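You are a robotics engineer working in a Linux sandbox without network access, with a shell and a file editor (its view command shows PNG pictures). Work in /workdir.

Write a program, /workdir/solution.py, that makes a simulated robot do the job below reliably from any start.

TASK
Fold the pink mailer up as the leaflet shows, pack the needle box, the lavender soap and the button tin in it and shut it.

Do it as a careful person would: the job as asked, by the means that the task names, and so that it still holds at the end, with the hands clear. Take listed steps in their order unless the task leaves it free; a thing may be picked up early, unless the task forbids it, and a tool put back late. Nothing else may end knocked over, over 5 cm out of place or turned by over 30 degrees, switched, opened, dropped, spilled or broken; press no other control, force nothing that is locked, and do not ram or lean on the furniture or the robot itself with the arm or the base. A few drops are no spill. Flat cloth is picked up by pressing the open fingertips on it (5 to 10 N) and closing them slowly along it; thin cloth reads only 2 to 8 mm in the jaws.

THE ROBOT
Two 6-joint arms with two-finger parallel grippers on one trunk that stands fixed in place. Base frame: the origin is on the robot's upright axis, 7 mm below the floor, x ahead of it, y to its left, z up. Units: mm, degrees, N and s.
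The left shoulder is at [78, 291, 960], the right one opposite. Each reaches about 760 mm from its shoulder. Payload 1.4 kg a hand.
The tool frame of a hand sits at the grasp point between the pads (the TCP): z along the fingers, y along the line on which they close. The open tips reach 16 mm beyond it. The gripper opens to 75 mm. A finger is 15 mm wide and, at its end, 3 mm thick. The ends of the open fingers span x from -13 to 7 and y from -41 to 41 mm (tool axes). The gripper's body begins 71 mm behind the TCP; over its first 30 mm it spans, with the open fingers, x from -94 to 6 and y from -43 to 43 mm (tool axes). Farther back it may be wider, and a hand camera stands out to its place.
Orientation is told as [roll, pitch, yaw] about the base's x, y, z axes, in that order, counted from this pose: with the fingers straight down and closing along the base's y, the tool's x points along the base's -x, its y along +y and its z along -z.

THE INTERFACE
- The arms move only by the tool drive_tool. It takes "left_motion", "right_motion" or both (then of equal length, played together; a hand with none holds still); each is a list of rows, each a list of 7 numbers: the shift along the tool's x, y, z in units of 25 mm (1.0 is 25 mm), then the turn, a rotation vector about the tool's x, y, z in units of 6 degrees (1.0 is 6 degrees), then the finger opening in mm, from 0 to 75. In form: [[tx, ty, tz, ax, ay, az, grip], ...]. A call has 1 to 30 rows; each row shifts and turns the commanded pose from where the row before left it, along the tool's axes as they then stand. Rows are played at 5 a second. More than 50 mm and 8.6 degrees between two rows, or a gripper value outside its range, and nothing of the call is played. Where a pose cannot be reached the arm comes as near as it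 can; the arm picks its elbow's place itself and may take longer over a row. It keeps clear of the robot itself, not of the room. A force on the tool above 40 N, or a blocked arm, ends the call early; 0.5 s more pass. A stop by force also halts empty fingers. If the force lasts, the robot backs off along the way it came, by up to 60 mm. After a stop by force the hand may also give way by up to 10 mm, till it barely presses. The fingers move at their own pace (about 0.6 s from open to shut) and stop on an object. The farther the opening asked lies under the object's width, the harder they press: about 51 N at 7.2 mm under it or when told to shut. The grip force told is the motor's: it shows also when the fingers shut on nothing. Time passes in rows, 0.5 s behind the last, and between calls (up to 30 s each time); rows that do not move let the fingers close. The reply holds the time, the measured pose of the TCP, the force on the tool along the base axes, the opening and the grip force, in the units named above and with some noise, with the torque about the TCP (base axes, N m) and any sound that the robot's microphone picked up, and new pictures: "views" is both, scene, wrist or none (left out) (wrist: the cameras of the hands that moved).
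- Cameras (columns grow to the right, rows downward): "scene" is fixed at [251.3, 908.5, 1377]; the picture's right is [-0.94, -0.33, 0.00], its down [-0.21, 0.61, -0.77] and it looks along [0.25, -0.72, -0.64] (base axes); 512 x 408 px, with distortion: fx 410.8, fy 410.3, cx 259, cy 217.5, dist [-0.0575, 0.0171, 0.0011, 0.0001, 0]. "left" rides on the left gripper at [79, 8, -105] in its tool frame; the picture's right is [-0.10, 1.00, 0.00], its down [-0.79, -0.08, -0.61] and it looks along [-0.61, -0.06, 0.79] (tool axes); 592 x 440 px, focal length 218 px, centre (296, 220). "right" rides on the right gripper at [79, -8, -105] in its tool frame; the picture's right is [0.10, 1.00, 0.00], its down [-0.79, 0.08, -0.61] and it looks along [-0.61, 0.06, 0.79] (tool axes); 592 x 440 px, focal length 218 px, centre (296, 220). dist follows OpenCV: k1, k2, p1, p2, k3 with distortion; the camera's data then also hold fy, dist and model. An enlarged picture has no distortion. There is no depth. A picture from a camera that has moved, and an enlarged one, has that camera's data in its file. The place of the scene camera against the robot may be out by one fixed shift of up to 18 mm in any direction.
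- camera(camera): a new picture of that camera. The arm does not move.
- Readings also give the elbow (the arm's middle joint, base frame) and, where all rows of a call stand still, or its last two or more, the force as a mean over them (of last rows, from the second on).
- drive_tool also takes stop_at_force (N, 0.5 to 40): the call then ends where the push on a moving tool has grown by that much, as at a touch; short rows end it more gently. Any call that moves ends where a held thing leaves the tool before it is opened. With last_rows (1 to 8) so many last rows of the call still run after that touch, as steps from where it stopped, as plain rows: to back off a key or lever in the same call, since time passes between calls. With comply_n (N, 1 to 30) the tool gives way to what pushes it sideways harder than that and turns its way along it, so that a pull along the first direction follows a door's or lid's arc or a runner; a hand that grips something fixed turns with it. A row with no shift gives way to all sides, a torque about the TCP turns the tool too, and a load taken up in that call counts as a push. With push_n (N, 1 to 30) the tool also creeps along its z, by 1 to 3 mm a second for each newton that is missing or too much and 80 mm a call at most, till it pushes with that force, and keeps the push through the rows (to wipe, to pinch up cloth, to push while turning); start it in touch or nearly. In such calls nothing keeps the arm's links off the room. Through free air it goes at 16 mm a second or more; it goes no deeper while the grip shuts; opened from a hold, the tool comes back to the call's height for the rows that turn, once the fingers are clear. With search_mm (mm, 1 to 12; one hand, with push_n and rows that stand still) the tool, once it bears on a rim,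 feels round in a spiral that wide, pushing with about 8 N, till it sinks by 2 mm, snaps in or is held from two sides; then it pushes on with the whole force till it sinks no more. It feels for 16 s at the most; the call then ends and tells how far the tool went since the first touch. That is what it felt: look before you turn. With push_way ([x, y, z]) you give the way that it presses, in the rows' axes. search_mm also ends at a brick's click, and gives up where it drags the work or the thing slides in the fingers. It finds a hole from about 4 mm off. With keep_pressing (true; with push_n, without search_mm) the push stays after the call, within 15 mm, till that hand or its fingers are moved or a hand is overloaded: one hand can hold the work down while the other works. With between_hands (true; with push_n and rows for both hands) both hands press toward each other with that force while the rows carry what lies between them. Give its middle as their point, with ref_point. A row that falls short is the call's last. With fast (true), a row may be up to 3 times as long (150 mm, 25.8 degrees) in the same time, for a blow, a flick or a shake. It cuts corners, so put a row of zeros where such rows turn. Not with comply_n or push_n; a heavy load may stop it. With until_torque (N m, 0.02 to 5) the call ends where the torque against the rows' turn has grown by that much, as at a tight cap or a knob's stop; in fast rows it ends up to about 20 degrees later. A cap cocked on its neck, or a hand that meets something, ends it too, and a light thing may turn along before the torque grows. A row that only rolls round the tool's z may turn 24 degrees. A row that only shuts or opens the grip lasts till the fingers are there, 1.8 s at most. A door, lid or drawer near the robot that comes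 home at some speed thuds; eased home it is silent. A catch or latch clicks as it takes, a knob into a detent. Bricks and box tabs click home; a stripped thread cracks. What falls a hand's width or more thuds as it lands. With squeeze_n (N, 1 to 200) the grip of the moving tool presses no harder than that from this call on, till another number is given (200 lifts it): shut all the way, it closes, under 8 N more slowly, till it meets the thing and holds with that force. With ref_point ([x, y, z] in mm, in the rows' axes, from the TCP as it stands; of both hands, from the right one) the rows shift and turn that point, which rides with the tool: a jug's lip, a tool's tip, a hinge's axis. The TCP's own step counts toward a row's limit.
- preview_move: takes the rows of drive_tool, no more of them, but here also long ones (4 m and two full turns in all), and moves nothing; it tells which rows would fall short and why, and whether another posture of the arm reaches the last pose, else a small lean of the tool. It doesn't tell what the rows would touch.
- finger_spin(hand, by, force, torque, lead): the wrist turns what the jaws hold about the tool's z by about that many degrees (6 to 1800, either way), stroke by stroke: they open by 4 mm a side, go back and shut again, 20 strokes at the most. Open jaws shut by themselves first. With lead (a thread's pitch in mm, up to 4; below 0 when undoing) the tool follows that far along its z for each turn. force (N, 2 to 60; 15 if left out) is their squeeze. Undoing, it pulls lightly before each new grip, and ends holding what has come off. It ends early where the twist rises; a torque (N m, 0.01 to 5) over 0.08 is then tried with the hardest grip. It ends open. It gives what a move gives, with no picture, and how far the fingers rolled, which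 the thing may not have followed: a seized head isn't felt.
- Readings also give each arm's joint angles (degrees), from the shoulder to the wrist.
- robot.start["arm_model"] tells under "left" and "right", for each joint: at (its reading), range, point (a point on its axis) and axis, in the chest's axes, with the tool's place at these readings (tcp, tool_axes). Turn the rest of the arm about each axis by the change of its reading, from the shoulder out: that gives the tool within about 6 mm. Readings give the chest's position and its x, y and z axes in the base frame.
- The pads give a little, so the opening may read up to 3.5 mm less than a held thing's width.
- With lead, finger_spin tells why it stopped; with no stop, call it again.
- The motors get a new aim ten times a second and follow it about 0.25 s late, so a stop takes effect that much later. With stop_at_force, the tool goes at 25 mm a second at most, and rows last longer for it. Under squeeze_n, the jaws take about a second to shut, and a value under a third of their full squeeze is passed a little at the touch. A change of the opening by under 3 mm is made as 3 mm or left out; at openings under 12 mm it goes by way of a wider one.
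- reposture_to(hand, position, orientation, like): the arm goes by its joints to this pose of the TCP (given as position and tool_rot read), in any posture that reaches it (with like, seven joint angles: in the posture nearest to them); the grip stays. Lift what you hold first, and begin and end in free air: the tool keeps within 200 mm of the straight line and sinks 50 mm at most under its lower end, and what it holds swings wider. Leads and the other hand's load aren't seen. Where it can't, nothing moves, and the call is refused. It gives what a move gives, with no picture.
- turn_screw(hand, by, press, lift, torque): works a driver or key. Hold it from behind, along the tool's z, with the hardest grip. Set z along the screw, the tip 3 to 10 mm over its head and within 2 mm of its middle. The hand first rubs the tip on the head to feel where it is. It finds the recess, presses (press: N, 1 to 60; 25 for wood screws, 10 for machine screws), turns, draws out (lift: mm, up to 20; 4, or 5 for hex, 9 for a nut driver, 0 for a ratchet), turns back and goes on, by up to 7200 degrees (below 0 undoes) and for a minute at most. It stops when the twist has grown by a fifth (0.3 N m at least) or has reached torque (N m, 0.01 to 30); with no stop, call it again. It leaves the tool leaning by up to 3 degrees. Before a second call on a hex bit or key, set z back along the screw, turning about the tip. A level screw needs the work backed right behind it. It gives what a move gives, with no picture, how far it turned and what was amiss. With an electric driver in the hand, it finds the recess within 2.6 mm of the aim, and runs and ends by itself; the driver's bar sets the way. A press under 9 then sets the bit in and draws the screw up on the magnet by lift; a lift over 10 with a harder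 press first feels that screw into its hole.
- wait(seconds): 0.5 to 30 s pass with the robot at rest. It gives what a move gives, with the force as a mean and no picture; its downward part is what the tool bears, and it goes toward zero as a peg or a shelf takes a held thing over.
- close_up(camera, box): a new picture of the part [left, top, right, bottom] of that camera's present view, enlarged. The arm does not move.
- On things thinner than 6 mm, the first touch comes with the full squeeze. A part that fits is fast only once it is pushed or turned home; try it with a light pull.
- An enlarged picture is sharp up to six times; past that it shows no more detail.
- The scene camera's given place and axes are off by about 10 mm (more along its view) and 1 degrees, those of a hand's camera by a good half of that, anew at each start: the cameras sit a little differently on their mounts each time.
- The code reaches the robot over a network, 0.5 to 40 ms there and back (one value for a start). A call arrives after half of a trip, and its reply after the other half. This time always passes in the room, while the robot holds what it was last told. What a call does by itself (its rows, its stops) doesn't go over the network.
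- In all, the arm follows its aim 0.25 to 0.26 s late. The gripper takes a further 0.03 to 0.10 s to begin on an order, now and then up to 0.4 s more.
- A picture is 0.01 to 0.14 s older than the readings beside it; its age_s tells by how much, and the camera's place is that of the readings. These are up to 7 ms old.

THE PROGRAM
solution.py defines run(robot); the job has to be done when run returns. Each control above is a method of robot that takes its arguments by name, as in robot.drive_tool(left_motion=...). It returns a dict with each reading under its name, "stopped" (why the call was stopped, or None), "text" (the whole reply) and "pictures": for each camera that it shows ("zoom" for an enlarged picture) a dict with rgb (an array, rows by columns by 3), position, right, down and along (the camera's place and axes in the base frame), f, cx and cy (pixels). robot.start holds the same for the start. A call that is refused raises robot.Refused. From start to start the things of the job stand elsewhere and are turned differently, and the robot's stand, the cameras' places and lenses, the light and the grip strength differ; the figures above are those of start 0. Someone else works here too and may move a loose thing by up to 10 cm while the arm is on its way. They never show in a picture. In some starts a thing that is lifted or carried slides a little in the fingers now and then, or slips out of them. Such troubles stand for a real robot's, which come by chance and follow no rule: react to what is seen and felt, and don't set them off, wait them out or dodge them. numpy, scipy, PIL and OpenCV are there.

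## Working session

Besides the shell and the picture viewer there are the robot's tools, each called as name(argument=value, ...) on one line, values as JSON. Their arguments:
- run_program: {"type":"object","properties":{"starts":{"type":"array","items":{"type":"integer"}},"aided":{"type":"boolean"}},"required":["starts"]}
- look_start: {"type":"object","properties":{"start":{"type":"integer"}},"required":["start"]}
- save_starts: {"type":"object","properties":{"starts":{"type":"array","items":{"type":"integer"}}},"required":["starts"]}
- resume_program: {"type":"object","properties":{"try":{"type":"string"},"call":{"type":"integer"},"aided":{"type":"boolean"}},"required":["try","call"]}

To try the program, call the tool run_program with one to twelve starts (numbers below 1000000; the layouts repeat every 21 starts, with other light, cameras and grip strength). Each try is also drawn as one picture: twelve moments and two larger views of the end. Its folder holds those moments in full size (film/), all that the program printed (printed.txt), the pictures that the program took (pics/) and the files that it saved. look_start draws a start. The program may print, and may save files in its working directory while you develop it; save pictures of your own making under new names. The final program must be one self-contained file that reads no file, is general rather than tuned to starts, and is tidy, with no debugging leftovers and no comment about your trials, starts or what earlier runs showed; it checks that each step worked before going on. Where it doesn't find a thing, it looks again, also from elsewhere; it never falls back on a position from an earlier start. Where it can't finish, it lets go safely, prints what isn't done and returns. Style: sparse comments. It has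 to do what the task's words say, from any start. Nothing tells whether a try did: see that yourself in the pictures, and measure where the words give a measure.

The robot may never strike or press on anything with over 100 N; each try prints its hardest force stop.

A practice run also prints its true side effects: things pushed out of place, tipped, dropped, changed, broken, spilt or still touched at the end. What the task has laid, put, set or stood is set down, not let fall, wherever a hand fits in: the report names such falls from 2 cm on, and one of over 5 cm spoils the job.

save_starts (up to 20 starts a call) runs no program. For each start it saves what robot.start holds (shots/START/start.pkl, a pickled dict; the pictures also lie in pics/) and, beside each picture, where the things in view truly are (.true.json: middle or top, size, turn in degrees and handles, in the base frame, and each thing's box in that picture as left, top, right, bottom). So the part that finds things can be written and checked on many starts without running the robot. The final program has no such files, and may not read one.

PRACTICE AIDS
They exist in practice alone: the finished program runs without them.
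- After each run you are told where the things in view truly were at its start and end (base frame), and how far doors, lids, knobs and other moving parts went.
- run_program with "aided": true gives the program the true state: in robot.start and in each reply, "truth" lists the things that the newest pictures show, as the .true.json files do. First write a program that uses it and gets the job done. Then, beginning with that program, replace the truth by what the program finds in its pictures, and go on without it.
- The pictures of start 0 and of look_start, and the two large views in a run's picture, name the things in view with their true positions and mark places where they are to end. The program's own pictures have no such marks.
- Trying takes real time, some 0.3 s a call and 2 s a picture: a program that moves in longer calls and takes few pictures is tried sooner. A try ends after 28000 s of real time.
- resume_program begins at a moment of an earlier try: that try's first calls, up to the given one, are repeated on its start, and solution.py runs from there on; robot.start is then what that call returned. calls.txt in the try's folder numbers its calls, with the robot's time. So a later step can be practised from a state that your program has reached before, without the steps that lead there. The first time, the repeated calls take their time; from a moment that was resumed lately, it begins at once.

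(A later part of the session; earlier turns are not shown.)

```bash
cd /workdir && cat src/60_work.py src/45_plan.py
```

```text
# ---------------------------------------------------------------- working with both hands

Plan = collections.namedtuple('Plan', 'cost arm path hold', defaults=[None] * 3)
EASY, HARD = 28, 60  # costs of plans
POSES = np.stack(np.meshgrid(range(320, 501, 15), range(-160, 381, 15), range(-220, 31, 5), indexing='ij'), -1)


def apart(poses, others):
    """About how many mm the mailer's rim moves between poses."""
    return np.linalg.norm((poses - others) * [1, 1, 3], axis=-1)


def slides(blank):
    """Edges by which the flat blank can be pushed, each with the poses that it then goes through."""
    middle, gyration, step = vec(0, 61, 0), 147, 12
    for panel, point, outward in zip(EDGE_PANEL[::2], EDGE_POINT[::2], EDGE_OUTWARD[::2]):
        along = 17 * np.cross(Z, outward)
        free, *flanks = blank.distance(blank.at(*point) + [16 * outward, along - 3 * outward, -along - 3 * outward] @ blank.axes.T)
        for way in spin(Z, vec(-18, 0, 18)) @ -outward if free > 13 and max(flanks) < 0 else ():
            rate = np.degrees(np.cross(point - middle, way)[2] * step / gyration ** 2)
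            yaws = blank.yaw + rate * np.arange(1, 17)
            places = blank.at(*middle) + np.cumsum(spin(Z, yaws - rate / 2) @ way * step, 0) - spin(Z, yaws) @ middle
            yield (NAMES[panel], point[:2], outward[:2]), np.vstack([blank.pose, np.c_[places[:, :2], yaws]])


class Hands:
    """Strokes by one hand while the other holds the mailer down."""

    def __init__(self, rig, mailer, table):
        self.rig, self.mailer, self.table = rig, mailer, table
        self.planner = Planner(rig, table)
        self.holder, self.opening, self.failures = None, 0, 0

    def travel(self, arm, q, grip=None):
        """Waypoints to a posture; the other hand steps aside if need be."""
        self.rig.confirm(arm)
        with contextlib.suppress(Trouble):
            return self.planner.route(arm, q, self.mailer, grip)
        other = self.rig.other(arm)
        if other is not self.holder:
            self.rig.confirm(other)
            self.rig.move(other, *self.planner.route(other, PARKED[other.side], self.mailer))
        return self.planner.route(arm, q, self.mailer, grip)

    def park(self, arm):
        if span(solve(arm.side, *arm.aim)[0], PARKED[arm.side]) > 8:
            self.rig.move(arm, *self.travel(arm, PARKED[arm.side]))

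    def make_way(self, arm, path):
        other = self.rig.other(arm)
        if jostling(np.stack(sweep(arm, path), 1), standing(other)).max() > -10:
            self.park(other)

    def take_hold(self, arm, point):
        self.opening, above = point.get('grip', 0), solve(arm.side, *entry(point, point['axes']))[0]
        pinch = [dict(at=point['first'], step=12), dict(grip=0, rows=7), dict(push=point['push'] / 2)] if self.opening else []
        self.rig.move(arm, *self.travel(arm, above, self.opening), *pinch, dict(at=point['at'], axes=point['axes'], step=5),
                      dict(push=point['push'], rows=3), squeeze_n=22)
        self.holder = arm

    def let_go(self):
        if self.holder:
            arm, self.holder = self.holder, None
            tip, axes = arm.aim
            self.rig.move(arm, dict(push=0 * Z, rows=2), dict(grip=self.opening, rows=1 + self.opening // 10),
                          dict(at=tip + 10 * Z), dict(at=tip + 10 * Z - (12 + 1.5 * self.opening) * axes[:, 2]))

    def best_hold(self, arm, holds, shapes, others, limit):
        best = np.inf, None
        for rank, hold in enumerate(holds):
            points = [{'later': shapes, 'first': each['at'] + 18 * Z, **each} for each in (hold, hold.get('then')) if each]
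            cost, path = self.planner.stroke(arm, points, others, min(limit, best[0]) - rank)
            if path:
                best = cost + rank, path
        return best

    def change_hold(self, hold):
        arm = self.holder
        path = self.best_hold(arm, [hold], (), standing(self.rig.other(arm)), 90)[1]
        if not path:
            raise Trouble('the hands do not reach')
        self.let_go()
        self.take_hold(arm, path[0])

    def plan(self, strokes, holds=(), limit=HARD):
        """Choose one of some strokes, the hand for it and one of some holds for the other hand."""
        stroke, best = self.planner.stroke, Plan(limit)
        alone = [(*stroke(arm, points, (), limit), points, arm) for points in strokes for arm in self.rig.arms]
        for least, path, points, arm in sorted(alone, key=lambda plan: plan[0]):
            if path and not holds:
                return Plan(least, arm, path)
            other, shapes = self.rig.other(arm), [point['shape'] for point in points if 'alone' not in point][::-2]
            if least + 3 < best.cost:
                more, hold = self.best_hold(other, holds, shapes, sweep(arm, path), best.cost - least)
                best = Plan(least + more, arm, path, hold) if hold else best
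            if least + 15 < best.cost:
                tips = [np.tile(point['at'], (2, len(BALL_RADIUS), 1)) for point in path[::-2] if 'alone' not in point]
                more, hold = self.best_hold(other, holds, shapes, tips, best.cost - least)
                if hold:
                    cost, beside = stroke(arm, points, sweep(other, hold), best.cost - more)
                    best = Plan(cost + more, arm, beside, hold) if beside else best
        return best

    def best_pose(self, recipe, usual, limit):
        """Search the free poses round some usual ones for that in which a step is easiest."""
        odds = np.min([np.linalg.norm((POSES - pose) / [35, 90, 14], axis=-1) + rank
                       for rank, pose in enumerate(np.atleast_2d(usual))], 0)
        poses, odds = POSES[odds < 4.5], odds[odds < 4.5]
        odds[self.table.lack(self.mailer, poses) > 0] = np.inf
        best = None
        for tried in range(30):
            pose = poses[odds.argmin()]
            if odds.min() == np.inf or best is not None and limit < 20 + tried:
                break
            strokes, holds = recipe(self.mailer.moved(*pose))
            plan = self.plan([[dict(point, wary=True) for point in points] for points in strokes], holds, limit)
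            best, limit = (pose, plan.cost) if plan.path else (best, limit)
            odds += 1.5 * np.exp(-(((poses - pose) / [25, 50, 10]) ** 2).sum(1))
        print('   best pose', best, round(limit), tried)  # DEBUG
        return best

    def arrange(self, recipe, usual, easy=EASY):
        """Bring the mailer into a pose that suits a step; returns the plan for it.

        The recipe gives the strokes and holds that would do for the mailer in a given pose.
        """
        goal = None
        for attempt in range(9):
            plan = self.plan(*recipe(self.mailer))
            if plan.cost < easy + 2 * attempt - 10 * self.failures:
                break
            if goal is None or apart(self.mailer.pose, goal) < 15:
                goal = self.best_pose(recipe, usual, plan.cost - 6)
            if goal is None or attempt == 8:
                break
            self.shift(goal)
        print('plan', round(plan.cost), plan.arm and plan.arm.side, end=' ')  # DEBUG
        return plan

    def prepare(self, recipe, usual, easy=EASY):
        """Bring mailer and hands to the beginning of a step; returns the free hand and its path."""
        return self.begin(self.arrange(recipe, usual, easy))

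    def begin(self, plan):
        _, arm, path, hold = plan
        if not path:
            raise Trouble('the hands do not reach')
        if hold:
            self.make_way(self.rig.other(arm), hold)
            self.take_hold(self.rig.other(arm), hold[0])
        else:
            self.make_way(arm, path)
        self.approach(arm, path[0])
        return arm, path

    def approach(self, arm, point):
        self.rig.move(arm, *self.travel(arm, point['q'], point.get('grip', 0)), point, squeeze_n=20)
        self.rig.settle(arm, 2.5, 2)

    def guide(self, arm, path, **options):
        """Go along a path point by point, with as much of each push as the card turns out to take."""
        share = 1
        for point in path:
            push = point.get('push', 0 * Z)
            self.rig.move(arm, dict(point, push=share * push), **options)
            if push.any():
                share = np.clip(0.4 * share + 0.6 * arm.pressing(unit(push)) / np.linalg.norm(push), 0.3, 2)
            self.note(arm, f'g{share:.2f}')  # DEBUG

    def stopover(self, goal):
        """The pose to make for next on a free way to another."""
        start, steps = self.mailer.pose, apart(POSES[:3, :3, :3], POSES[1, 1, 1])
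        tight = np.maximum(self.table.lack(self.mailer, np.array([start, goal])), 3).max()
        if self.table.lack(self.mailer, np.linspace(start, goal, 30)).max() <= tight:
            return goal
        toll = 10 * np.maximum(self.table.lack(self.mailer, POSES), 0)
        rest = apart(POSES, goal) ** 2 / 10
        for _ in range(90):
            rest = np.minimum(rest, ndimage.grey_erosion(rest, structure=-steps, mode='nearest') + toll)
        lengths = (apart(POSES, start) + rest + beyond(-POSES[..., 0], -min(goal[0], 375), 5)).ravel()
        likely = np.argsort(lengths)[:800]
        stops = POSES.reshape(-1, 3)[likely]
        lack = np.maximum(self.table.lack(self.mailer, np.linspace(start, stops, 16)).max(0) - tight, 0)
        return stops[np.argmin(40 * lack + lengths[likely] + 0.5 * rest.ravel()[likely])]

    def nudge(self, goal):
        """The plan for the push that takes the flat blank nearest to a pose."""
        edges, poses = zip(*slides(self.mailer))
        lack = np.maximum(self.table.lack(self.mailer, np.array(poses)), 0)
        left = apart(np.array(poses), goal) + 5 * (np.maximum.accumulate(lack, 1) - lack[:, :1] + lack)
        for _ in range(150):
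            which, length = np.unravel_index(left[:, 1:].argmin(), left[:, 1:].shape)
            shapes = [self.mailer.moved(*poses[which][round(i)]) for i in np.linspace(0, length + 1, length // 4 + 2)]
            plan = self.plan([nudging(shapes, edges[which])], limit=EASY)
            if plan.path:
                break
            left[which, max(length - 1, 0):] = np.inf
        return plan

    def tow(self, goal):
        """The plan that leads the mailer toward a pose by its front wall."""
        start, flat = self.mailer.pose, [('front ear', s) for s in (-1, 1) if self.mailer['front ear', s] < 20]
        for share in (1, 0.6, 0.3):
            shapes = [self.mailer.moved(*pose) for pose in np.linspace(start, start + share * (goal - start), 6)]
            plan = self.plan([leading(shapes, ('front', (u, -103), (0, -1)), 30, touch=flat) for u in (0, -40, 40)])
            if plan.cost < 45:
                break
        return plan

    def shift(self, goal):
        """Slide the mailer toward another pose."""
        plan = (self.tow if self.mailer['front'] > 55 else self.nudge)(self.stopover(goal))
        print('   shift', plan.path and plan.path[-1]['shape'].pose.round(), round(plan.cost), plan.arm and plan.arm.side)  # DEBUG
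        arm, path = self.begin(plan)
        self.rig.move(arm, *path[1:-2], dict(rows=2), squeeze_n=30)
        self.note(arm, 'slid')  # DEBUG
        self.rig.move(arm, dict(at=arm.aim[0] + np.clip(arm.aim[0] - arm.tip, -12, 12) * [1, 1, 0], rows=3))
        self.rig.move(arm, *path[-2:])
        self.mailer = path[-1]['shape']
        self.look()

    def watch(self, target, slant=0.9):
        """Let go, and take pictures of a place with all cameras."""
        self.let_go()
        for arm in sorted(self.rig.arms, key=lambda each: -each.tip[2]):
            path = self.planner.stroke(arm, [watching(self.mailer, arm, target, slant)], standing(self.rig.other(arm)))[1]
            self.rig.move(arm, *self.travel(arm, path[0]['q'] if path else PARKED[arm.side]), dict(grip=75, rows=3))
        scene = View(self.rig.robot.start['pictures']['scene'], self.rig)
        corners = scene.project(target + 230 * np.vstack([np.eye(3), -np.eye(3)]))
        box = np.clip([corners.min(0), corners.max(0)], 0, scene.size).ravel()
        return [*map(self.rig.view, self.rig.arms), self.rig.view(box=box)]

    def look(self, expected=()):
        """See where the mailer is and how its creases stand, some of which should have taken new angles."""
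        shapes = [self.mailer.folded(expected), self.mailer] if expected else [self.mailer]
        self.mailer = shapes[0]
        for slant, turns in (0.9, [0]), (0.5, [0, -35, 35]), (0.7, range(-150, 181, 30)):
            spots = [self.mailer.on(name, *PANELS[name][3].mean(0))[0] for name in ('floor', 'floor', 'lid', *expected)]
            views = self.watch(np.mean(spots[:4], 0), slant)
            guesses = [shape.moved(*self.mailer.pose + yaw * Z) for yaw in turns for shape in shapes]
            self.mailer, seen = follow(views, guesses, list(expected))
            seen = self.see(views, shapes, expected, seen)  # DEBUG
            if seen > 0.33:
                return
        raise Trouble('the mailer is not to be seen')

    def recover(self):
        """Ease both hands off whatever they touch, the holding one last."""
        holder, self.holder = self.holder, None
        for arm in sorted(self.rig.arms, key=lambda each: each is holder):
            with contextlib.suppress(Trouble):
                (tip, axes), grip = arm.pose, min(arm.width + 14, 75) * (arm.width > 1)
                self.rig.move(arm, dict(at=tip, push=0 * Z, spot=0 * Z, grip=grip, rows=4),
                              dict(at=tip + 10 * Z - 45 * axes[:, 2], step=10))

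    def attempt(self, step, *arguments):
        """Do a step; after trouble, free the hands and see how things stand."""
        for _ in range(3):
            try:
                return step(*arguments)
            except Trouble as trouble:
                print('TROUBLE', trouble)  # DEBUG
                self.planner.caution += 8 * ('would meet' in str(trouble))
                self.recover()
                step, arguments, last = self.look, (), trouble
        raise last

    def finish(self):
        for arm in self.rig.arms:
            with contextlib.suppress(Trouble):
                self.let_go()
                self.park(arm)
# ---------------------------------------------------------------- keeping clear

def hand_balls():
    """Balls that fill the shut hand: place from the fingertips, radius, finger (-1, 0, 1) and room wanted."""
    balls = []
    for finger in (-1, 1):
        for back, radius, across in ((3, 1.5, [0]), (6, 1.7, [-1]), (9, 2, [-2]), (13, 2.4, [-11, -4, 3]),
                                     (18, 2.8, [-18, -7, 3]), (25, 3.5, [-26, -12, 2]), (34, 5, [-34, -17, 1]),
                                     (45, 7, [-42, -22, -1]), (58, 10, [-58, -32, -4]), (73, 12, [-79, -42, -5])):
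            balls += [(x, finger * radius, -back, radius, finger, min(back * 0.2 - 0.5, 10)) for x in across]
    balls += [(x, y, -92, 14, 0, 10) for x in (-80, -55, -30, -5) for y in (-29, 0, 29)]
    balls += [(-42, 0, -back, 32, 0, 12) for back in (125, 155)]
    balls += [(x, 0, -128, 10, 0, 10) for x in (10, 30, 50)] + [(84, 0, -131, 23, 0, 10)]
    return np.array(balls, float)


def all_attitudes():
    leans = [turn(heading(around) * tilt) for tilt in range(0, 101, 10)
             for around in np.linspace(0, 360, max(4 * round(6.4 * sin(tilt) + 0.45), 1), endpoint=False)]
    return (np.array(leans)[:, None] @ DOWN @ spin(Z, np.arange(0, 360, 15))).reshape(-1, 3, 3)


def pinching(normal, play=(0,)):
    """Attitudes that close along a way, give or take some degrees of tilt."""
    first = np.roll(attitude(normal, Z + 0.001 * X), -1, 1)
    both = np.array([first, first @ spin(Z, 180)])
    return (both[:, None, None] @ spin(Y, np.arange(0, 360, 5))[:, None] @ spin(X, vec(*play))).reshape(-1, 3, 3)


HAND, PALM_EDGE = hand_balls(), vec(8, 0, -87)
BALL_RADIUS = np.r_[HAND[:, 3], 34, 40, 54, 52, 50, 48, 47, 47, 42, 42, 42, 50]
BALL_ROOM = np.r_[HAND[:, 5], [14] * 12]
BALL_GROUPS = [24, 48, 62, 66, 68, 74]  # finger, finger, palm, camera, wrist, forearm, upper arm
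BULKY, COARSE = BALL_RADIUS > 6, (BALL_RADIUS > 11) | (BALL_RADIUS < 1.6)
ATTITUDES = all_attitudes()
PLATE = vec(60, 0, 873), vec(125, 425, 22)


def balls(side, q, grip):
    tip, axes, joints = chain(side, q)
    hand = tip[..., None, :] + (HAND[:, :3] + np.outer(HAND[:, 4], Y) * grip / 2) @ np.swapaxes(axes, -1, -2)
    (shoulder, _), (elbow, across), (cuff, _), (wrist, motor) = joints[1:5]
    crook = elbow + 0.06 * (cuff - elbow) + 0.22 * np.cross(cuff - elbow, across)
    links = [wrist, wrist + 64 * motor, *np.linspace(crook, cuff, 6), *np.linspace(shoulder, elbow, 5)[1:]]
    return np.concatenate([hand, np.stack(links, -2)], -2)


def leaning(arm, q, push):
    """The posture to command for a push."""
    return q - arm.offsets + np.degrees(torques(arm.side, q, push) / STIFFNESS) * (1 + GEAR_LOSS)


def bodies(arm, q, grip, push=0 * Z):
    """An arm's balls as they truly lie and as they are commanded: the robot keeps these, too, clear of itself."""
    return balls(arm.side, np.array([q, leaning(arm, q, push)]), grip)


def sweep(arm, path):
    """The arm's bodies along a path, with and without its pushes."""
    stances, commands = [], []
    for point in (point for point in path if 'alone' not in point):
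        for push in 0 * Z, point.get('push', 0 * Z):
            command = leaning(arm, point['q'], push)
            if not commands or span(np.array(commands), command).min() > 4:
                commands.append(command)
                stances.append(bodies(arm, point['q'], point.get('grip', 20), push))
    return stances


def standing(arm):
    return sweep(arm, [dict(q=solve(arm.side, *arm.aim)[0], grip=arm.grip, push=arm.push)])


def jostling(own, others):
    """By how many mm an arm's bodies are too near to the robot's plate or to the other arm's."""
    own, radius, lacks = own[..., COARSE, :], BALL_RADIUS[COARSE], []
    for kind, room in enumerate((11, 19)):
        gaps = box_distance(own[kind], *PLATE) - 2 * kind
        for other in others:
            apart = distance.cdist(other[kind, COARSE], own[kind].reshape(-1, 3)) - radius[:, None]
            gaps = np.minimum(gaps, apart.min(0).reshape(gaps.shape))
        lacks.append((room + radius - gaps).max(-1))
    return np.maximum(*lacks) * 1.5


def entry(hold, axes):
    """The pose from which a hand begins a hold that ends in some attitude."""
    axes = turn(hold.get('askew', 0 * Z)) @ axes
    return hold['first'] - 1.5 * hold.get('grip', 0) * axes[..., 2], axes


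class Planner:
    """Finds postures and paths that keep the hands clear of the mailer, the table's things and each other."""

    def __init__(self, rig, table):
        self.rig, self.table = rig, table
        self.chance, self.caution = np.random.default_rng(0), 0

    def crowding(self, arm, q, grip, shapes, others, touch=(), least=0, push=0 * Z):
        """By how many mm each posture lacks the room it wants."""
        points, _ = own = bodies(arm, q, grip, push)
        gaps = np.minimum(points[..., 2] - self.table.height + 2, self.table.room(points))
        for shape in shapes:
            gaps = np.minimum(gaps, shape.distance(points, touch))
            if touch:
                gaps[..., BULKY] = np.minimum(gaps[..., BULKY], shape.distance(points[..., BULKY, :]) + 8)
        gaps[..., 0] -= arm.load
        return np.maximum((np.maximum(BALL_ROOM, least) + BALL_RADIUS - gaps).max(-1), jostling(own, others) + self.caution)

    def hindrance(self, arm, q, grip, point, others):
        """The cost of some postures at a stroke's point, from the room they lack and from how far they yield."""
        shapes = [] if 'hug' in point else [point['shape'], *point.get('later', ())]
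        push = point.get('push', 0 * Z)
        lack = self.crowding(arm, q, grip, shapes, others, point.get('touch', ()), point.get('room', 0), push)
        command = leaning(arm, q, push)
        over = np.maximum(np.maximum(JOINT_LOW - command, command - JOINT_HIGH) + 2, 0).sum(1)
        return (span(command + arm.offsets, q) / 8) ** 2 + over ** 2 + np.maximum(lack, 0) ** 2 / 2

    def stroke(self, arm, points, others=(), limit=90):
        """Choose the hand's attitude at each point of a stroke; returns its cost and its waypoints.

        A point names at (a place, or a function of the attitudes) and the mailer's shape by then. It may
        name the attitudes allowed (options), a cost of them (wish) and the panels that the fingers may touch.
        """
        layers, grip = [], 0
        for point in points:
            grip = point.get('grip', grip)
            axes = point.get('options', point['shape'].axes @ ATTITUDES)
            cost = point.get('wish', lambda _: 0)(axes) + np.zeros(len(axes))
            axes, cost = axes[cost < 25], cost[cost < 25]
            at = point['at'](axes) if callable(point['at']) else np.tile(point['at'], (len(axes), 1))
            q, slack = arm.joints_for(at, axes)
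            q += arm.offsets
            if 'first' in point:
                slack = np.minimum(slack, arm.slack(*entry(point, axes)))
            cost += point.get('toll', 0) + 3 / np.maximum(slack - 2, 0.1) + (q[:, 4] / 75) ** 8 + ('wary' in point) * beyond(-slack, -9, 2.5)
            borne = (at[:, 2] > self.table.height + 5) | (self.table.inland(at) > 15)
            at, axes, q, cost = (values[borne & (slack > 3.5)] for values in (at, axes, q, cost))
            before = np.zeros(len(q), int)
            if layers:
                _, last_axes, last_q, last_cost, _ = layers[-1]
                last_axes = point.get('turned', np.eye(3)) @ last_axes
                change = 12 * point.get('steady', 1) * (3 - axes.reshape(-1, 9) @ last_axes.reshape(-1, 9).T)
                change += last_cost + 99 * (abs(q[:, 5:] - last_q[:, 5]) > point.get('roll', 70))
                before, cost = change.argmin(1), cost + change.min(1)
            order, enough = np.argsort(cost), limit
            for first in range(0, len(order), 100):
                batch = order[first:first + 100]
                if cost[batch[0]] < enough:
                    cost[batch] += self.hindrance(arm, q[batch], grip, point, () if 'alone' in point else others)
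                    enough = min(enough, cost[batch].min() + (0.01 if point is points[-1] else 20))
            if not (cost < enough).any():
                return np.inf, None
            layers.append([values[cost < enough] for values in (at, axes, q, cost, before)])
        path, index = [], layers[-1][3].argmin()
        for point, (at, axes, q, _, before) in zip(points[::-1], layers[::-1]):
            path.insert(0, dict(point, at=at[index], axes=axes[index], q=q[index]))
            index = before[index]
        return layers[-1][3].min(), path

    def route(self, arm, goal, mailer, grip=None):
        """Waypoints through free air from the arm's aim to a posture."""
        ends, others = np.array([solve(arm.side, *arm.aim)[0], goal]), standing(self.rig.other(arm))
        grip = arm.grip if grip is None else grip
        tight = self.crowding(arm, ends, grip, [mailer], others, least=10)

        def free(a, b):
            q = np.linspace(a, b, int(span(a, b).max() / 1.6) + 2)
            allowed = np.maximum((tight + 1 - span(q[..., None, :], ends) / 2).max(-1), -3) + leeway
            return (self.crowding(arm, q, grip, [mailer], others, least=10) <= allowed).all(0)

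        for leeway in 0, 7:
            stops, trail = [ends[0]], self.connect(arm.side, ends, free)
            if trail:
                break
        else:
            raise Trouble('a hand finds no free way')
        while trail:
            reached = max(i for i, stop in enumerate(trail) if i == 0 or free(stops[-1], stop))
            stops, trail = stops + [trail[reached]], trail[reached + 1:]
        postures = np.vstack([np.linspace(a, b, int(span(a, b) / 6.5) + 2)[1:] for a, b in zip(stops, stops[1:])])
        tips, tools, _ = chain(arm.side, postures)
        steps = np.clip(tips[:, 2] - self.table.height, 6, 22 if arm.load else 45)
        return ([dict(grip=grip, rows=4)] * int(abs(grip - arm.grip) > 10)
                + [dict(at=at, axes=axes, step=step, push=0 * Z, grip=grip) for at, axes, step in zip(tips, tools, steps)])

    def connect(self, side, ends, free):
        """Grow a tree of free moves from each end till they meet; returns the postures after the first."""
        trees = [[[end]] for end in ends]
        for growth in range(45):
            tips = [np.array([branch[-1] for branch in tree]) for tree in trees]
            gaps = span(tips[0][:, None], tips[1])
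            lengths = gaps + span(tips[0], ends[0])[:, None] + span(tips[1], ends[1])
            order = np.argsort(lengths if growth < 2 else gaps * self.chance.uniform(0.4, 1, gaps.shape), axis=None)
            for first in range(0, min(len(order), 60 if growth < 2 else 6), 6):
                near, far = np.unravel_index(order[first:first + 6], gaps.shape)
                for i in np.nonzero(free(tips[0][near], tips[1][far]))[0]:
                    return trees[0][near[i]][1:] + trees[1][far[i]][::-1]
            for tree, nodes in zip(trees, tips):
                parents, grown = self.sprouts(nodes, ends) if growth else sidesteps(side, nodes[0])
                tree += [tree[parents[i]] + [grown[i]] for i in np.nonzero(free(nodes[parents], grown))[0][:10]]
        return None

    def sprouts(self, nodes, ends):
        lures = ends.mean(0) + [0, -15, 0, 0, 0, 0] + self.chance.normal(0, [25, 20, 25, 35, 35, 45], (25, 6))
        lures = np.clip(lures, np.maximum(JOINT_LOW + 6, [-180, -180, 35, -180, -180, -180]), JOINT_HIGH - 6)
        parents = span(lures[:, None], nodes).argmin(1)
        share = self.chance.uniform(4, 22, 25) / span(lures, nodes[parents])
        return parents, nodes[parents] + (lures - nodes[parents]) * np.minimum(share, 1)[:, None]


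def sidesteps(side, q):
    """A posture, and those with the hand drawn back, raised or shifted from it without being turned."""
    tip, axes, _ = chain(side, q)
    shifts = [0 * Z, -50 * axes[:, 2], -100 * axes[:, 2], 45 * Z, 100 * Z,
              *[90 * heading(angle) + 20 * Z for angle in range(90, 271, 45)]]
    postures, slack = solve(side, tip + np.array(shifts), np.tile(axes, (len(shifts), 1, 1)))
    postures = postures[slack >= min(slack[0], 5)]
    return np.zeros(len(postures), int), postures


def span(a, b):
    """The length of a move between two postures, in weighted degrees."""
    return np.linalg.norm((a - b) * [1.3, 1.2, 1.1, 0.9, 0.9, 0.9], axis=-1)
```

```bash
cd /workdir && ./lg.sh 116 0 'pack needle'; ./lg.sh 116 3 'fold_tuck'; ./lg.sh 116 7 'pack needle'
```

```text
--- runs/116_start0
>> pack needle box plan 14 r off [4 5 -2] -2 held [9 3 -7] above [7 -2 -7] slip [-2 -0 -5] drift [-2 1 0] put [-54 -1 10] 2 0 == 552 [413, 61] y-89 
>> pack lavender soap plan 4 r off [6 8 -2] -1 held [10 2 -4] above [10 3 -5] slip [1 -4 -2] drift [1 4 0] put [51 2 10] 0 0 TROUBLE row 9 (row 9: the arm would meet the other arm; short by 16.0 mm and 3.0 degrees)|== 590 [413, 60] y-89 ~ tuck=13(5)
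>> pack button tin B None 11 29|plan 17 r off [5 1 3] 30 held [-2 -2 -6] above [-4 1 -5] slip [-9 0 2] drift [-5 -3 0] put [-3 -1 10] -47 0 == 624 [410, 60] y-90 
>> fold_tuck plan 19 r == 643 [410, 60] y-89 lid=-26 tuck=57 t-=93
>> start_wing 1 B [425 65 -105] 9 1|S [425 65 -105] 1 l|== 653 [423, 58] y-105 i-=86|plan 9 r == 673 [422, 55] y-105 w+=50
>> fold_wing 1 plan 14 r == 688 [421, 52] y-106 lid=-28 t-=91 i-=89 w+=97
>> start_wing -1 B [425 65 -70] 14 1|S [425 65 -70] 1 l|== 697 [425, 60] y-70 |plan 14 l == 717 [423, 62] y-69 w-=50
>> fold_wing -1 B [470 35 -65] 28 8|S [470 35 -65] 1 l|== 727 [469, 26] y-66 |plan 21 l == 745 [471, 23] y-65 lid=-30 w-=96 t+=91 i+=88
>> raise_lid plan 36 l plan 11 l == 761 lid=3
>> tuck_in plan 37 l |== 794 lid=91 tuck=89 ~ tuck=110(89)|WRONG|plan 1 l |== 807 ~ lid=86(91) tuck=121(88)|WRONG
>> press_lid plan 1 l == 817 ~ w+=91(96)|The mailer is folded, packed and shut.|DONE|
--- runs/116_start3
>> fold_tuck B [470 140 -105] 20 11|S [470 140 -105] 1 l|== 633 [475, 140] y-104 t+=93|B [425 140 -95] 21 7|S [425 140 -95] 1 l|== 643 [431, 141] y-94 |plan 21 r == 664 [431, 141] y-93 tuck=60 t-=93
>> start_wing 1 plan 12 r == 685 [429, 139] y-94 w+=51
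>> fold_wing 1 plan 14 r == 702 [429, 136] y-94 t-=92 w+=96
>> start_wing -1 B [425 35 -70] 15 1|S [425 35 -70] 7 l|TROUBLE a hand finds no free way|TROUBLE a hand finds no free way|TROUBLE a hand finds no free way|Stopped: a hand finds no free way Not done: shutting the mailer|DONE|
--- runs/116_start7
>> pack needle box plan 15 r off [-1 2 -2] 1 held [-1 -5 -1] above [5 2 1] slip [-2 6 -5] drift [2 4 0] put [-56 6 9] 1 0 == 545 [397, 115] y-93 
>> pack lavender soap B [350 -85 -110] 36 16|S [350 -85 -110] 1 l|== 560 [355, -93] y-111 |B [365 170 -80] 24 27|S [365 170 -80] 1 l|== 569 [377, 156] y-82 |B None 18 29|plan 24 l off [17 7 7] 0 TROUBLE the hand does not reach the lavender soap|== 582 
>> pack lavender soap B None 18 29|plan 24 l off [16 8 4] 0 TROUBLE the hand does not reach the lavender soap|== 599 
>> pack lavender soap B None 18 29|plan 24 l off [15 6 2] 0 TROUBLE the hand does not reach the lavender soap|== 618 
>> pack lavender soap B None 18 29|plan 24 l off [17 9 7] -1 TROUBLE the hand does not reach the lavender soap|== 638 |Stopped: pack keeps failing Not done: packing the lavender soap, packing the button tin, shutting the mailer|DONE|
```

```bash
cd /workdir && ls runs/116_start0 | head -80 | tr '\n' ' '; ls runs/116_start0/film; cat exp/dbg.py | head -120
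```

```text
108.state 126.state 145.state 164.state 175.state 184.state 203.state 213.state 223.state 245.state 264.state 274.state 284.state 307.state 317.state 33.state 337.state 358.state 371.state 390.state 437.state 44.state 450.state 470.state 482.state 519.state 552.state 590.state 624.state 643.state 653.state 673.state 688.state 697.state 717.state 727.state 745.state 761.state 794.state 807.state 817.state 93.state above0539.pkl above0539.views above0573.pkl above0573.views above0610.pkl above0610.views after0546.pkl after0546.views after0581.pkl after0581.views after0618.pkl after0618.views calls.txt film film.png held0534.pkl held0534.views held0568.pkl held0568.views held0605.pkl held0605.views log.txt look0044.pkl look0044.views look0108.pkl look0108.views look0126.pkl look0126.views look0145.pkl look0145.views look0164.pkl look0164.views look0175.pkl look0175.views look0184.pkl look0184.views look0203.pkl look0203.views 00_0s.png
01_59s.png
02_201s.png
03_419s.png
04_751s.png
05_1033s.png
06_1498s.png
07_1856s.png
08_1861s.png
09_1865s.png
10_1893s.png
11_1936s.png
import pickle, os, time
np.set_printoptions(precision=1,suppress=True,linewidth=200)
TRUE={'front wall':'front','back wall':'back','lid':'lid','tuck flap':'tuck'}
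for _n,_s in(('left',-1),('right',1)):
    for _a,_b in(('front ear','front ear'),('back ear','back ear'),('lid wing','wing'),('outer wall','outer'),('wall top','top'),('inner wall','inner')): TRUE[_n+' '+_a]=(_b,_s)
def short(n): return n if isinstance(n,str) else ''.join(w[0] for w in n[0].split())+'-+'[n[1]>0]
def fmt(m): return f'{m.state[:3]} y{m.yaw:.1f} '+' '.join(f'{short(n)}={m[n]:.0f}' for n in CREASES if abs(m[n])>=1)
class Spy:
    def __init__(s,robot):
        s.robot=robot;s.start=robot.start;s.Refused=robot.Refused;s.n=0;s.T={};s.moved=0;s.note(robot.start)
    def note(s,r):
        for t in r.get('truth') or []: t['n']=s.n;s.T[TRUE.get(t['name'].replace('pink mailer ',''),t['name'])]=t
        for l in r['text'].split('\n'):
            if 'sound' in l or 'heard' in l: print('   ##',s.n,l)
        if r.get('stopped'): print('   ## STOP',s.n,r['stopped'])
    def __getattr__(s,k):
        def f(**kw):
            r=getattr(s.robot,k)(**kw);s.n+=1
            if k=='drive_tool': s.moved=s.n
            s.note(r);return r
        return f
    def true(s):
        m=s.T.get('pink mailer')
        if not m: return ''
        p=f"{[int(c) for c in m['centre']]} y{m['yaw']:.0f} "+(f"t{m['tilt']} " if m['tilt'] else '')
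        new=p!=s.__dict__.get('oldp');s.oldp=p
        return (p if new else '')+s.changes()
    def changes(s):
        old=s.__dict__.setdefault('old',{});out=[]
        for n in CREASES:
            if n in s.T and s.T[n]['n']>=s.moved and abs(s.T[n]['now']-old.get(n,0))>=1.5: old[n]=s.T[n]['now'];out.append(f"{short(n)}={old[n]:.0f}")
        return ' '.join(out)
    def mailer(s):
        m=s.T['pink mailer'];return Mailer([*m['centre'],m['yaw'],0]+[s.T[n]['now'] if n in s.T else 0 for n in CREASES])
def overlay(view,m,name=None,reach=6):
    im=np.ascontiguousarray(view.rgb[...,::-1]).copy()
    tu,sh=m.placements();P=sh[EDGE_PANEL]+np.einsum('nij,nj->ni',tu[EDGE_PANEL],EDGE_POINT)
    vis=(m.cast(view.eye,P-view.eye)>.985)&((P-view.eye)@view.axes[:,2]>10)
    for p in view.project(P[vis]):
        if abs(p).max()<3000: cv2.circle(im,(int(round(p[0])),int(round(p[1]))),1,(255,0,0),-1)
    for p in match_edges(view,m,reach)[2]: im[int(round(p[1]))%im.shape[0],int(round(p[0]))%im.shape[1]]=(0,255,0)
    if name: cv2.imwrite(name,im)
    return im
def save_state(rig,name,say=1,**more):
    n=rig.robot.n+getattr(rig,'n0',0)
    pickle.dump(dict(arms=[dict(a.__dict__) for a in rig.arms],scene=rig.scene_mount,n=n,more=more),open(name+'.state','wb'));say and print('== state',name,'call',n)
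def load_state(rig,path):
    d=pickle.load(open(path,'rb'));rig.scene_mount=d['scene'];rig.n0=d['n']
    for a,s in zip(rig.arms,d['arms']): a.__dict__.update(s)
    return d['more']
def save_views(views,name):
    pickle.dump([{**{k:x for k,x in v.__dict__.items() if k not in('rig','tones','robot')},'arm':v.arm and v.arm.side,'postures':{a.side:q for a,q in v.postures.items()}} for v in views],open(name,'wb'))
def load_views(rig,name):
    out=[]
    for d in pickle.load(open(name,'rb')):
        v=View(dict(rgb=d['rgb'],f=1,cx=0,cy=0,right=X,down=Y,along=Z,position=Z),rig);v.__dict__.update(d)
        v.arm=d['arm'] and getattr(rig,d['arm']);v.postures={getattr(rig,s):q for s,q in d['postures'].items()};v.place();out.append(v)
    return out
def show(rig,arm,m,tag=''):
    I=lambda v:','.join(f'{x:.0f}' for x in v)
    print(rig.robot.n+getattr(rig,'n0',0),tag,arm.side[0],I(m.local(arm.tip)),'e',I((arm.tip-arm.aim[0])@m.axes),'F',I(arm.felt@m.axes),f'w{arm.width:.1f}' if arm.width>.3 else '',rig.robot.true())
DRY=PRECISE=False
def resume(robot,path):
    if 'scene' not in robot.start['pictures']: robot.start['pictures']['scene']=pickle.load(open(f"/workdir/shots/{int(path.split('start')[1].split('/')[0])%21}/start.pkl",'rb'))['pictures']['scene']
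    rig=Rig(Spy(robot));more=load_state(rig,'/workdir/runs/'+path+'.state');return thaw(rig,more)
def thaw(rig,more):
    t=Table.__new__(Table);t.__dict__.update(more['table']);t.low,t.tall=t.low.astype(float),t.tall.astype(float);th=things_to_pack()
    for x in th: x.__dict__.update(more['things'][x.name])
    t.things=th;H=Job(rig,Mailer(more['m']),t);H.things=th;H.truth=more['truth'];return H
def keep(H,name,say=0):
    t=dict(vars(H.table));t.pop('views',0);t.update(low=t['low'].astype(np.float16),tall=t['tall'].astype(np.float16),things=[x.name for x in t['things']])
    save_state(H.rig,name,say,m=H.mailer.state,truth=H.truth,table=t,things={x.name:dict(middle=x.middle,yaw=x.yaw,packed=x.packed) for x in H.things})
def callno(H): return H.rig.robot.n+getattr(H.rig,'n0',0)
def to_own(H,p): o,b,tw=H.truth;return o+b+turn(Z*tw)@(vec(*p)-o)
def true_mailer(H):
    S=H.rig.robot;m=Mailer(H.mailer.state);t=S.T.get('pink mailer')
    if t and t['n']>=S.moved: m.state[:2]=to_own(H,t['centre'])[:2];m.state[3]=m.yaw+wrap(t['yaw']+H.truth[2]-m.yaw)
    for n in CREASES:
        if n in S.T and S.T[n]['n']>=S.moved: m[n]=S.T[n]['now']
    return m
def diffs(m,t,lim=4):
    d=m.pose-t.pose;o=[f'xy{d[:2].round()}']*int(np.hypot(*d[:2])>5)+[f'yaw{d[2]:.1f}']*int(abs(d[2])>2)
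    t=t.folded({('inner',s):t['inner',s]+t['top',s]-m['top',s] for s in(-1,1)})
    return o+[f'{short(c)}={m[c]:.0f}({t[c]:.0f})' for c in CREASES if abs(m[c]-t[c])>lim and 'top' not in c]
def _see(H,views,shapes,expected,seen):
    n=callno(H);est=H.mailer;t=true_mailer(H);d=diffs(est,t,5);print('==',n,H.rig.robot.true(),*[f'q{seen:.2f}']*int(seen<.45),*(['~',*d] if d else []));save_views(views,f'look{n:04d}.views')
    pickle.dump(dict(expected=dict(expected),shapes=[s.state for s in shapes],true=t.state,est=est.state,q=seen),open(f'look{n:04d}.pkl','wb'))
    if np.linalg.norm((est.pose-t.pose)*[1,1,2])>18 or diffs(est.moved(*t.pose),t,16) or seen<=.33: print('WRONG')
    keep(H,f'{n}');return seen
Hands.see=_see
def _note(H,arm,tag):
    if getattr(H,'quiet',1): return
    if not DRY: H.rig.view(arm if tag[0]=='.' and not PRECISE else None)
    show(H.rig,arm,H.mailer,tag)
Hands.note=_note
def _note_survey(H):
    S=H.rig.robot;t=S.T['pink mailer'];o=vec(*t['centre']);H.truth=o,H.mailer.centre-o,wrap(H.mailer.yaw-t['yaw']);H.things=list(H.table.things)
    print('   bias',H.truth[1],round(H.truth[2],1),fmt(H.mailer),'things',*[f"{x.middle-to_own(H,S.T[x.name]['centre'])} {(x.yaw-H.truth[2]-S.T[x.name]['yaw']+90)%180-90:.0f}" for x in H.things if x.name in S.T])
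    n=callno(H);keep(H,f'{n}',1);save_views(H.table.views,f'survey{n:04d}.views');del H.table.views
Hands.note_survey=_note_survey
def plan_of(H,path):
    m=H.mailer
    for p in path: print('     ',m.local(p['at']),'z',p['axes'][:,2]@m.axes,'x',p['axes'][:,0]@m.axes,p['q'].round(),round(p.get('grip',-1)))
import sys,traceback
def logged(f):
    """Print to log.txt; only the last lines go to the reply."""
    def run(robot):
        with open('log.txt','w',1) as o,contextlib.redirect_stdout(o):
            try: f(robot);print('DONE')
            except Trouble as e: print('GAVE UP',e)
            except Exception: traceback.print_exc(file=o)
        print(''.join(open('log.txt').readlines()[-2:]))
    return run
def _snap(H,arm,tag,thing=None):
    if DRY: return
    v=H.rig.view(arm);n=callno(H);S=H.rig.robot;save_views([v],f'{tag}{n:04d}.views');T={k:t for k,t in S.T.items() if t['n']>=S.moved}
    pickle.dump(dict(guess=H.mailer.state,true=true_mailer(H).state,T=T),open(f'{tag}{n:04d}.pkl','wb'))
    if thing and thing.name in T:
        t=T[thing.name];m=S.mailer()
        if tag=='after': print('put',m.local(vec(*t['centre'])).round(),round((t['yaw']-m.yaw)%180-90),t['tilt'],end=' ')
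```

```bash
cd /workdir && python3 - <<'E'
import pickle,glob
for f in sorted(glob.glob('runs/116_start0/[oha][vebf]*.pkl'),key=lambda f:f[-8:]):
    T=pickle.load(open(f,'rb'))['T']
    print(f[-14:],[(k[:8],[round(c) for c in t['centre']],round(t['yaw'])) for k,t in T.items() if isinstance(k,str) and 'board' in k])
E
grep -n "^ *\(55\|60\|62\|64\|65\|67\|69\|71\|72\|74\|76\|79\|81\)0\b" runs/116_start0/calls.txt | cut -c1-80; cat src/42_table.py | head -75; python3 mont.py 2>&1 | head -5; cat mont.py
```

```text
0/over0527.pkl [('narrow c', [570, -238, 751], -139)]
0/held0534.pkl [('narrow c', [570, -238, 751], -139)]
/above0539.pkl []
/after0546.pkl []
0/over0561.pkl [('narrow c', [570, -238, 751], -139)]
0/held0568.pkl [('narrow c', [570, -238, 751], -139)]
/above0573.pkl []
/after0581.pkl []
0/over0598.pkl [('narrow c', [570, -238, 751], -139)]
0/held0605.pkl [('narrow c', [570, -238, 751], -139)]
/above0610.pkl []
/after0618.pkl []
550:550 1355.5 s camera
600:600 1443.5 s drive_tool
620:620 1472.2 s drive_tool
640:640 1519.7 s drive_tool
650:650 1548.9 s drive_tool
670:670 1594.7 s drive_tool
690:690 1657.6 s drive_tool
710:710 1701.9 s drive_tool
720:720 1735.1 s drive_tool
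740:740 1792.4 s drive_tool
760:760 1836.0 s camera
790:790 1876.6 s drive_tool
810:810 1917.3 s drive_tool

# ---------------------------------------------------------------- the table and the things on it

CELL, BOARD = 4, 8.0
COMPASS = np.array([heading(angle)[:2] for angle in range(0, 360, 15)]).T


def cells(points):
    return tuple(np.moveaxis(np.clip((points[..., :2] + [0, 750]) / CELL + 0.5, 0, [249, 399]).astype(int), -1, 0))


class Table:
    """The table top: where it ends, where the low board lies on it and where anything tall stands."""

    def __init__(self, views, blank, things):
        self.height, self.things = blank.table, things
        grid, shades = table_grid(self.height, CELL), []
        for view in views:
            pixels = view.project(grid)
            tones, clear = view.sample(pixels), view.clear(pixels)
            if (clear & is_wood(tones)).sum() > 2000:
                tones -= np.median(tones[clear & is_wood(tones)], 0)
                shades.append(np.where(clear[..., None] & (tones[..., 2:] > -0.7), tones[..., :2], 9))
        shades = np.sort(shades, 0)
        median = np.take_along_axis(shades, (shades < 9).sum(0, keepdims=True) // 2, 0)[0]
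        pink, warm = np.moveaxis(cv2.medianBlur(median, 5), 2, 0)
        wood, covered = (abs(pink) < 0.06) & (abs(warm - 0.05) < 0.12), blank.distance(grid) < 12
        middle = (grid[..., 0] < 480) & (abs(grid[..., 1] - 150) < 400) & ~covered
        self.offset, self.inward = front_edge(grid[middle], wood[middle])
        top = self.inland(grid) > 12
        near = np.zeros_like(top)
        for thing in things:
            thing.middle = brightest_spot(thing, views, grid[top & (grid[..., 0] < 800)] + (BOARD + 9) * Z)
            near |= np.linalg.norm(grid - thing.middle, axis=2) < 125
        taken = ndimage.binary_opening(top & ~wood & ~covered, iterations=4)
        self.low, self.tall = (CELL * ndimage.distance_transform_edt(~chart) - 2 for chart in (
            taken, ndimage.binary_opening(taken & ~near & (grid[..., 0] > 600), iterations=4)))

    def inland(self, points):
        return points @ self.inward - self.offset

    def room(self, points):
        """How far points are from everything on the table but the mailer."""
        index = cells(points)
        gaps = np.hypot(self.low[index], np.maximum(points[..., 2] - self.height - BOARD, 0))
        for thing in self.things:
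            if not thing.packed:
                gaps = np.minimum(gaps, thing.distance(points))
        return np.minimum(gaps, self.tall[index])

    def lack(self, mailer, poses):
        """By how many mm the mailer would lack room, or a stand for its floor, in each of some poses."""
        def placed(points):
            return points @ np.swapaxes(spin(Z, poses[..., 2]), -1, -2) + poses[..., None, :] * [1, 1, 0]

        turns, shifts = (each[EDGE_PANEL[::5]] for each in mailer.moved(0, 0, 0).placements())
        outline = shifts + np.einsum('nij,nj->ni', turns, EDGE_POINT[::5])
        feet = np.array([(u, v, 0) for u in (-80, 80) for v in (-50, 50)])
        room = np.min([self.room(placed(part)).min(-1) for part in np.array_split(outline, 1 + poses.size // 2000)], 0)
        return np.maximum(15 - room, 20 - self.inland(placed(feet)).min(-1))


def front_edge(spots, wood):
    """The line that best parts the wood from what lies before it: its offset and the way across it."""
    lines = []
    for way in map(heading, range(-35, 36)):
        counts, marks = np.histogram(spots @ way, 200, (-200, 600), weights=2.0 * wood - 1)
        lines += zip(np.cumsum(counts), marks[1:], itertools.repeat(way))
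    return min(lines, key=lambda line: line[0])[1:]


def brightest_spot(thing, views, spots):
    """Of some spots, the one round which a thing's colour is seen the most."""
    votes = np.zeros((250, 400))
    for view in views:
Traceback (most recent call last):
  File "/workdir/mont.py", line 12, in <module>
    mont(sys.argv[4:],sys.argv[1],int(sys.argv[2]),float(sys.argv[3]))
                      ~~~~~~~~^^^
IndexError: list index out of range
import sys
from PIL import Image
def mont(files,out,cols=3,scale=1.0):
    ims=[Image.open(f).convert('RGB') for f in files]
    w=max(i.width for i in ims);h=max(i.height for i in ims)
    rows=(len(ims)+cols-1)//cols
    W=Image.new('RGB',(w*cols,h*rows))
    for k,i in enumerate(ims): W.paste(i,(w*(k%cols),h*(k//cols)))
    if scale!=1: W=W.resize((int(W.width*scale),int(W.height*scale)),Image.LANCZOS)
    W.save(out)
if __name__=='__main__':
    mont(sys.argv[4:],sys.argv[1],int(sys.argv[2]),float(sys.argv[3]))
```

```bash
cd /workdir && ./lg.sh 116 0 | head -12 | cut -c1-420; python3 - <<'E'
import pickle,glob
for n in (33,93,519,552):
    d=pickle.load(open(f'/workdir/runs/116_start0/{n}.state','rb'))['more']
    print(n,{k[:6]:v['middle'].round() for k,v in d['things'].items()})
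E
python3 mont.py v/a.png 3 0.6 runs/116_start0/film/0[0-5]*
```

```text
--- runs/116_start0
 calibrate 0.56 0.85|bias [-1.3 0.8 -0.3] 0.7 [422.7 273.8 747.7] y-22.3 things [-6.6 -0.5 -0.5] -1 [-5.9 0.5 2.7] 1 [-5.3 0.8 3.6] -70|B [395 110 -30] 12 1|S [383 114 -34] 8 l|== 44 [380, 122] y-30 |plan 12 l calibrate 0.65 0.88|bias [-3.7 5.5 -0.3] -0.1 [376.3 127.5 747.7] y-30.1 things [1.6 -0.7 -1.3] 1 [2.3 0.9 1.8] 1 [2 -0.5 3.5] -9
>> start_lid plan 12 l == 108 lid=12
>> start_front plan 2 l == 126 [381, 121] y-31 front=18 lid=15
>> fold_front plan 6 r == 145 [383, 122] y-31 front=84 fe-=-13 fe+=-13
>> stand_lid plan 11 l == 164 lid=51 tuck=5
>> fold_back B [380 140 -125] 12 1|S [380 230 -100] 1 l|== 175 [386, 222] y-100 front=81|S [380 185 -125] 1 l|== 184 [384, 179] y-125 lid=50|plan 11 r == 203 front=71 back=73 lid=-30 be-=-8 be+=-8
>> fold_ear front 1 B [410 185 -75] 16 1|S [410 230 -100] 1 l|== 213 [414, 219] y-102 back=71|S [410 185 -75] 1 l|== 223 [409, 185] y-77 fe+=-11|plan 16 r == 245 front=84 fe+=82
>> fold_ear back 1 plan 25 r == 264 [410, 185] y-77 be+=53
>> fold_ear back 1 B [380 125 -50] 17 8|S [380 140 -50] 1 l|== 274 [371, 148] y-51 back=69|S [380 125 -50] 1 l|== 284 [383, 126] y-49 front=81|plan 13 r == 307 back=73 be+=81
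>> fold_ear front -1 B [410 185 -75] 11 1|S [410 185 -75] 1 l|== 317 [412, 179] y-75 |plan 11 l == 337 front=84 fe-=81
>> fold_ear back -1 plan 18 l == 358 be-=81
33 {'needle': array([ 445., -163.,  762.]), 'lavend': array([ 534., -195.,  765.]), 'button': array([ 357., -129.,  766.])}
93 {'needle': array([ 445., -159.,  761.]), 'lavend': array([ 534., -192.,  765.]), 'button': array([ 357., -125.,  766.])}
519 {'needle': array([ 445., -159.,  761.]), 'lavend': array([ 534., -192.,  765.]), 'button': array([ 357., -125.,  766.])}
552 {'needle': array([414., 122., 758.]), 'lavend': array([ 534., -192.,  765.]), 'button': array([ 357., -125.,  766.])}
```

View /workdir/v/a.png

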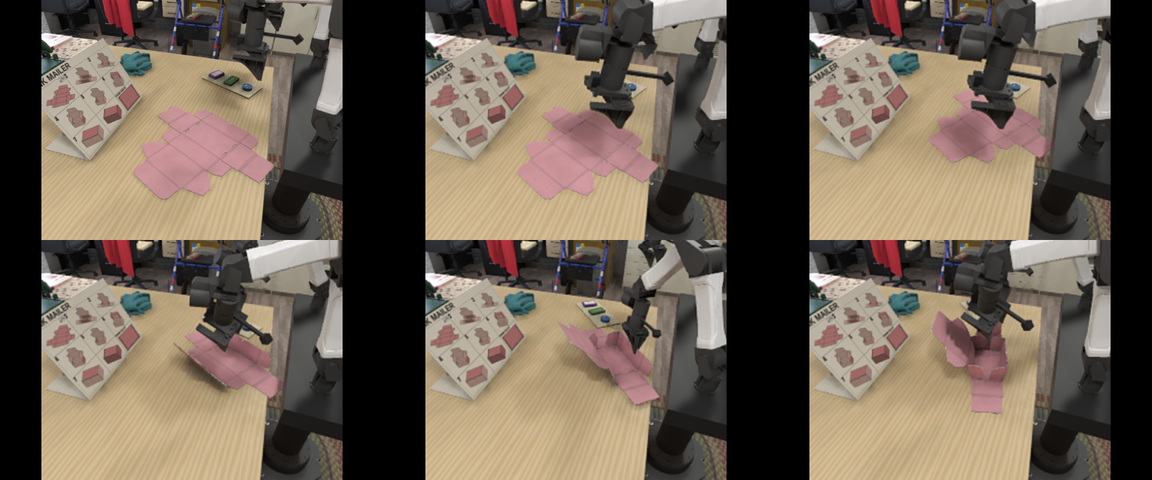

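```bash
cd /workdir && ./lg.sh 116 0 'fold_ear back -1' | head -8 | cut -c1-420; cat > /tmp/sv.py <<'E'
import pickle,sys,numpy as np,cv2
run,idx=sys.argv[1],int(sys.argv[2]);ims=[]
for n in sys.argv[3:]:
    v=pickle.load(open(f'/workdir/runs/{run}/look{int(n):04d}.views','rb'))[idx]
    im=cv2.resize(v['rgb'],(380,290))[...,::-1].copy();cv2.putText(im,n,(5,20),0,.7,(0,0,255),2);ims.append(im)
while len(ims)%4: ims.append(ims[0]*0)
cv2.imwrite('/workdir/v/a.png',np.vstack([np.hstack(ims[i:i+4]) for i in range(0,len(ims),4)]))
E
cp /tmp/sv.py exp/sv.py; python3 exp/sv.py 116_start0 1 337 358 371 390 437 450 470 519
```

```text
--- runs/116_start0
>> fold_ear back -1 plan 18 l == 358 be-=81
>> start_side 1 plan 13 r == 371 [412, 180] y-75 i+=23
>> raise_side 1 plan 7 r == 390 front=82 o+=44 t+=3 i+=49
>> roll_side 1 plan 15 r |## STOP 409 stopped in row 7 (right hand): the held thing l the tool|== 437 [413, 180] y-75 be-=81
>> start_side -1 plan 18 l == 450 
>> raise_side -1 plan 15 l == 470 [410, 180] y-73 fe-=83 t-=3 i-=48 t+=94 i+=86
>> roll_side -1 B [410 65 -90] 19 1|S [410 65 -90] 1 l|474 slid l 60,-74,47 e -2,1,1 F -5,-2,0 w2.5 [414, 63] y-89 back=88 be-=83 o-=40|== 482 [412, 61] y-89 |plan 19 l |## STOP 495 stopped in row 11 (left hand): the held thing l the tool|== 519 
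```

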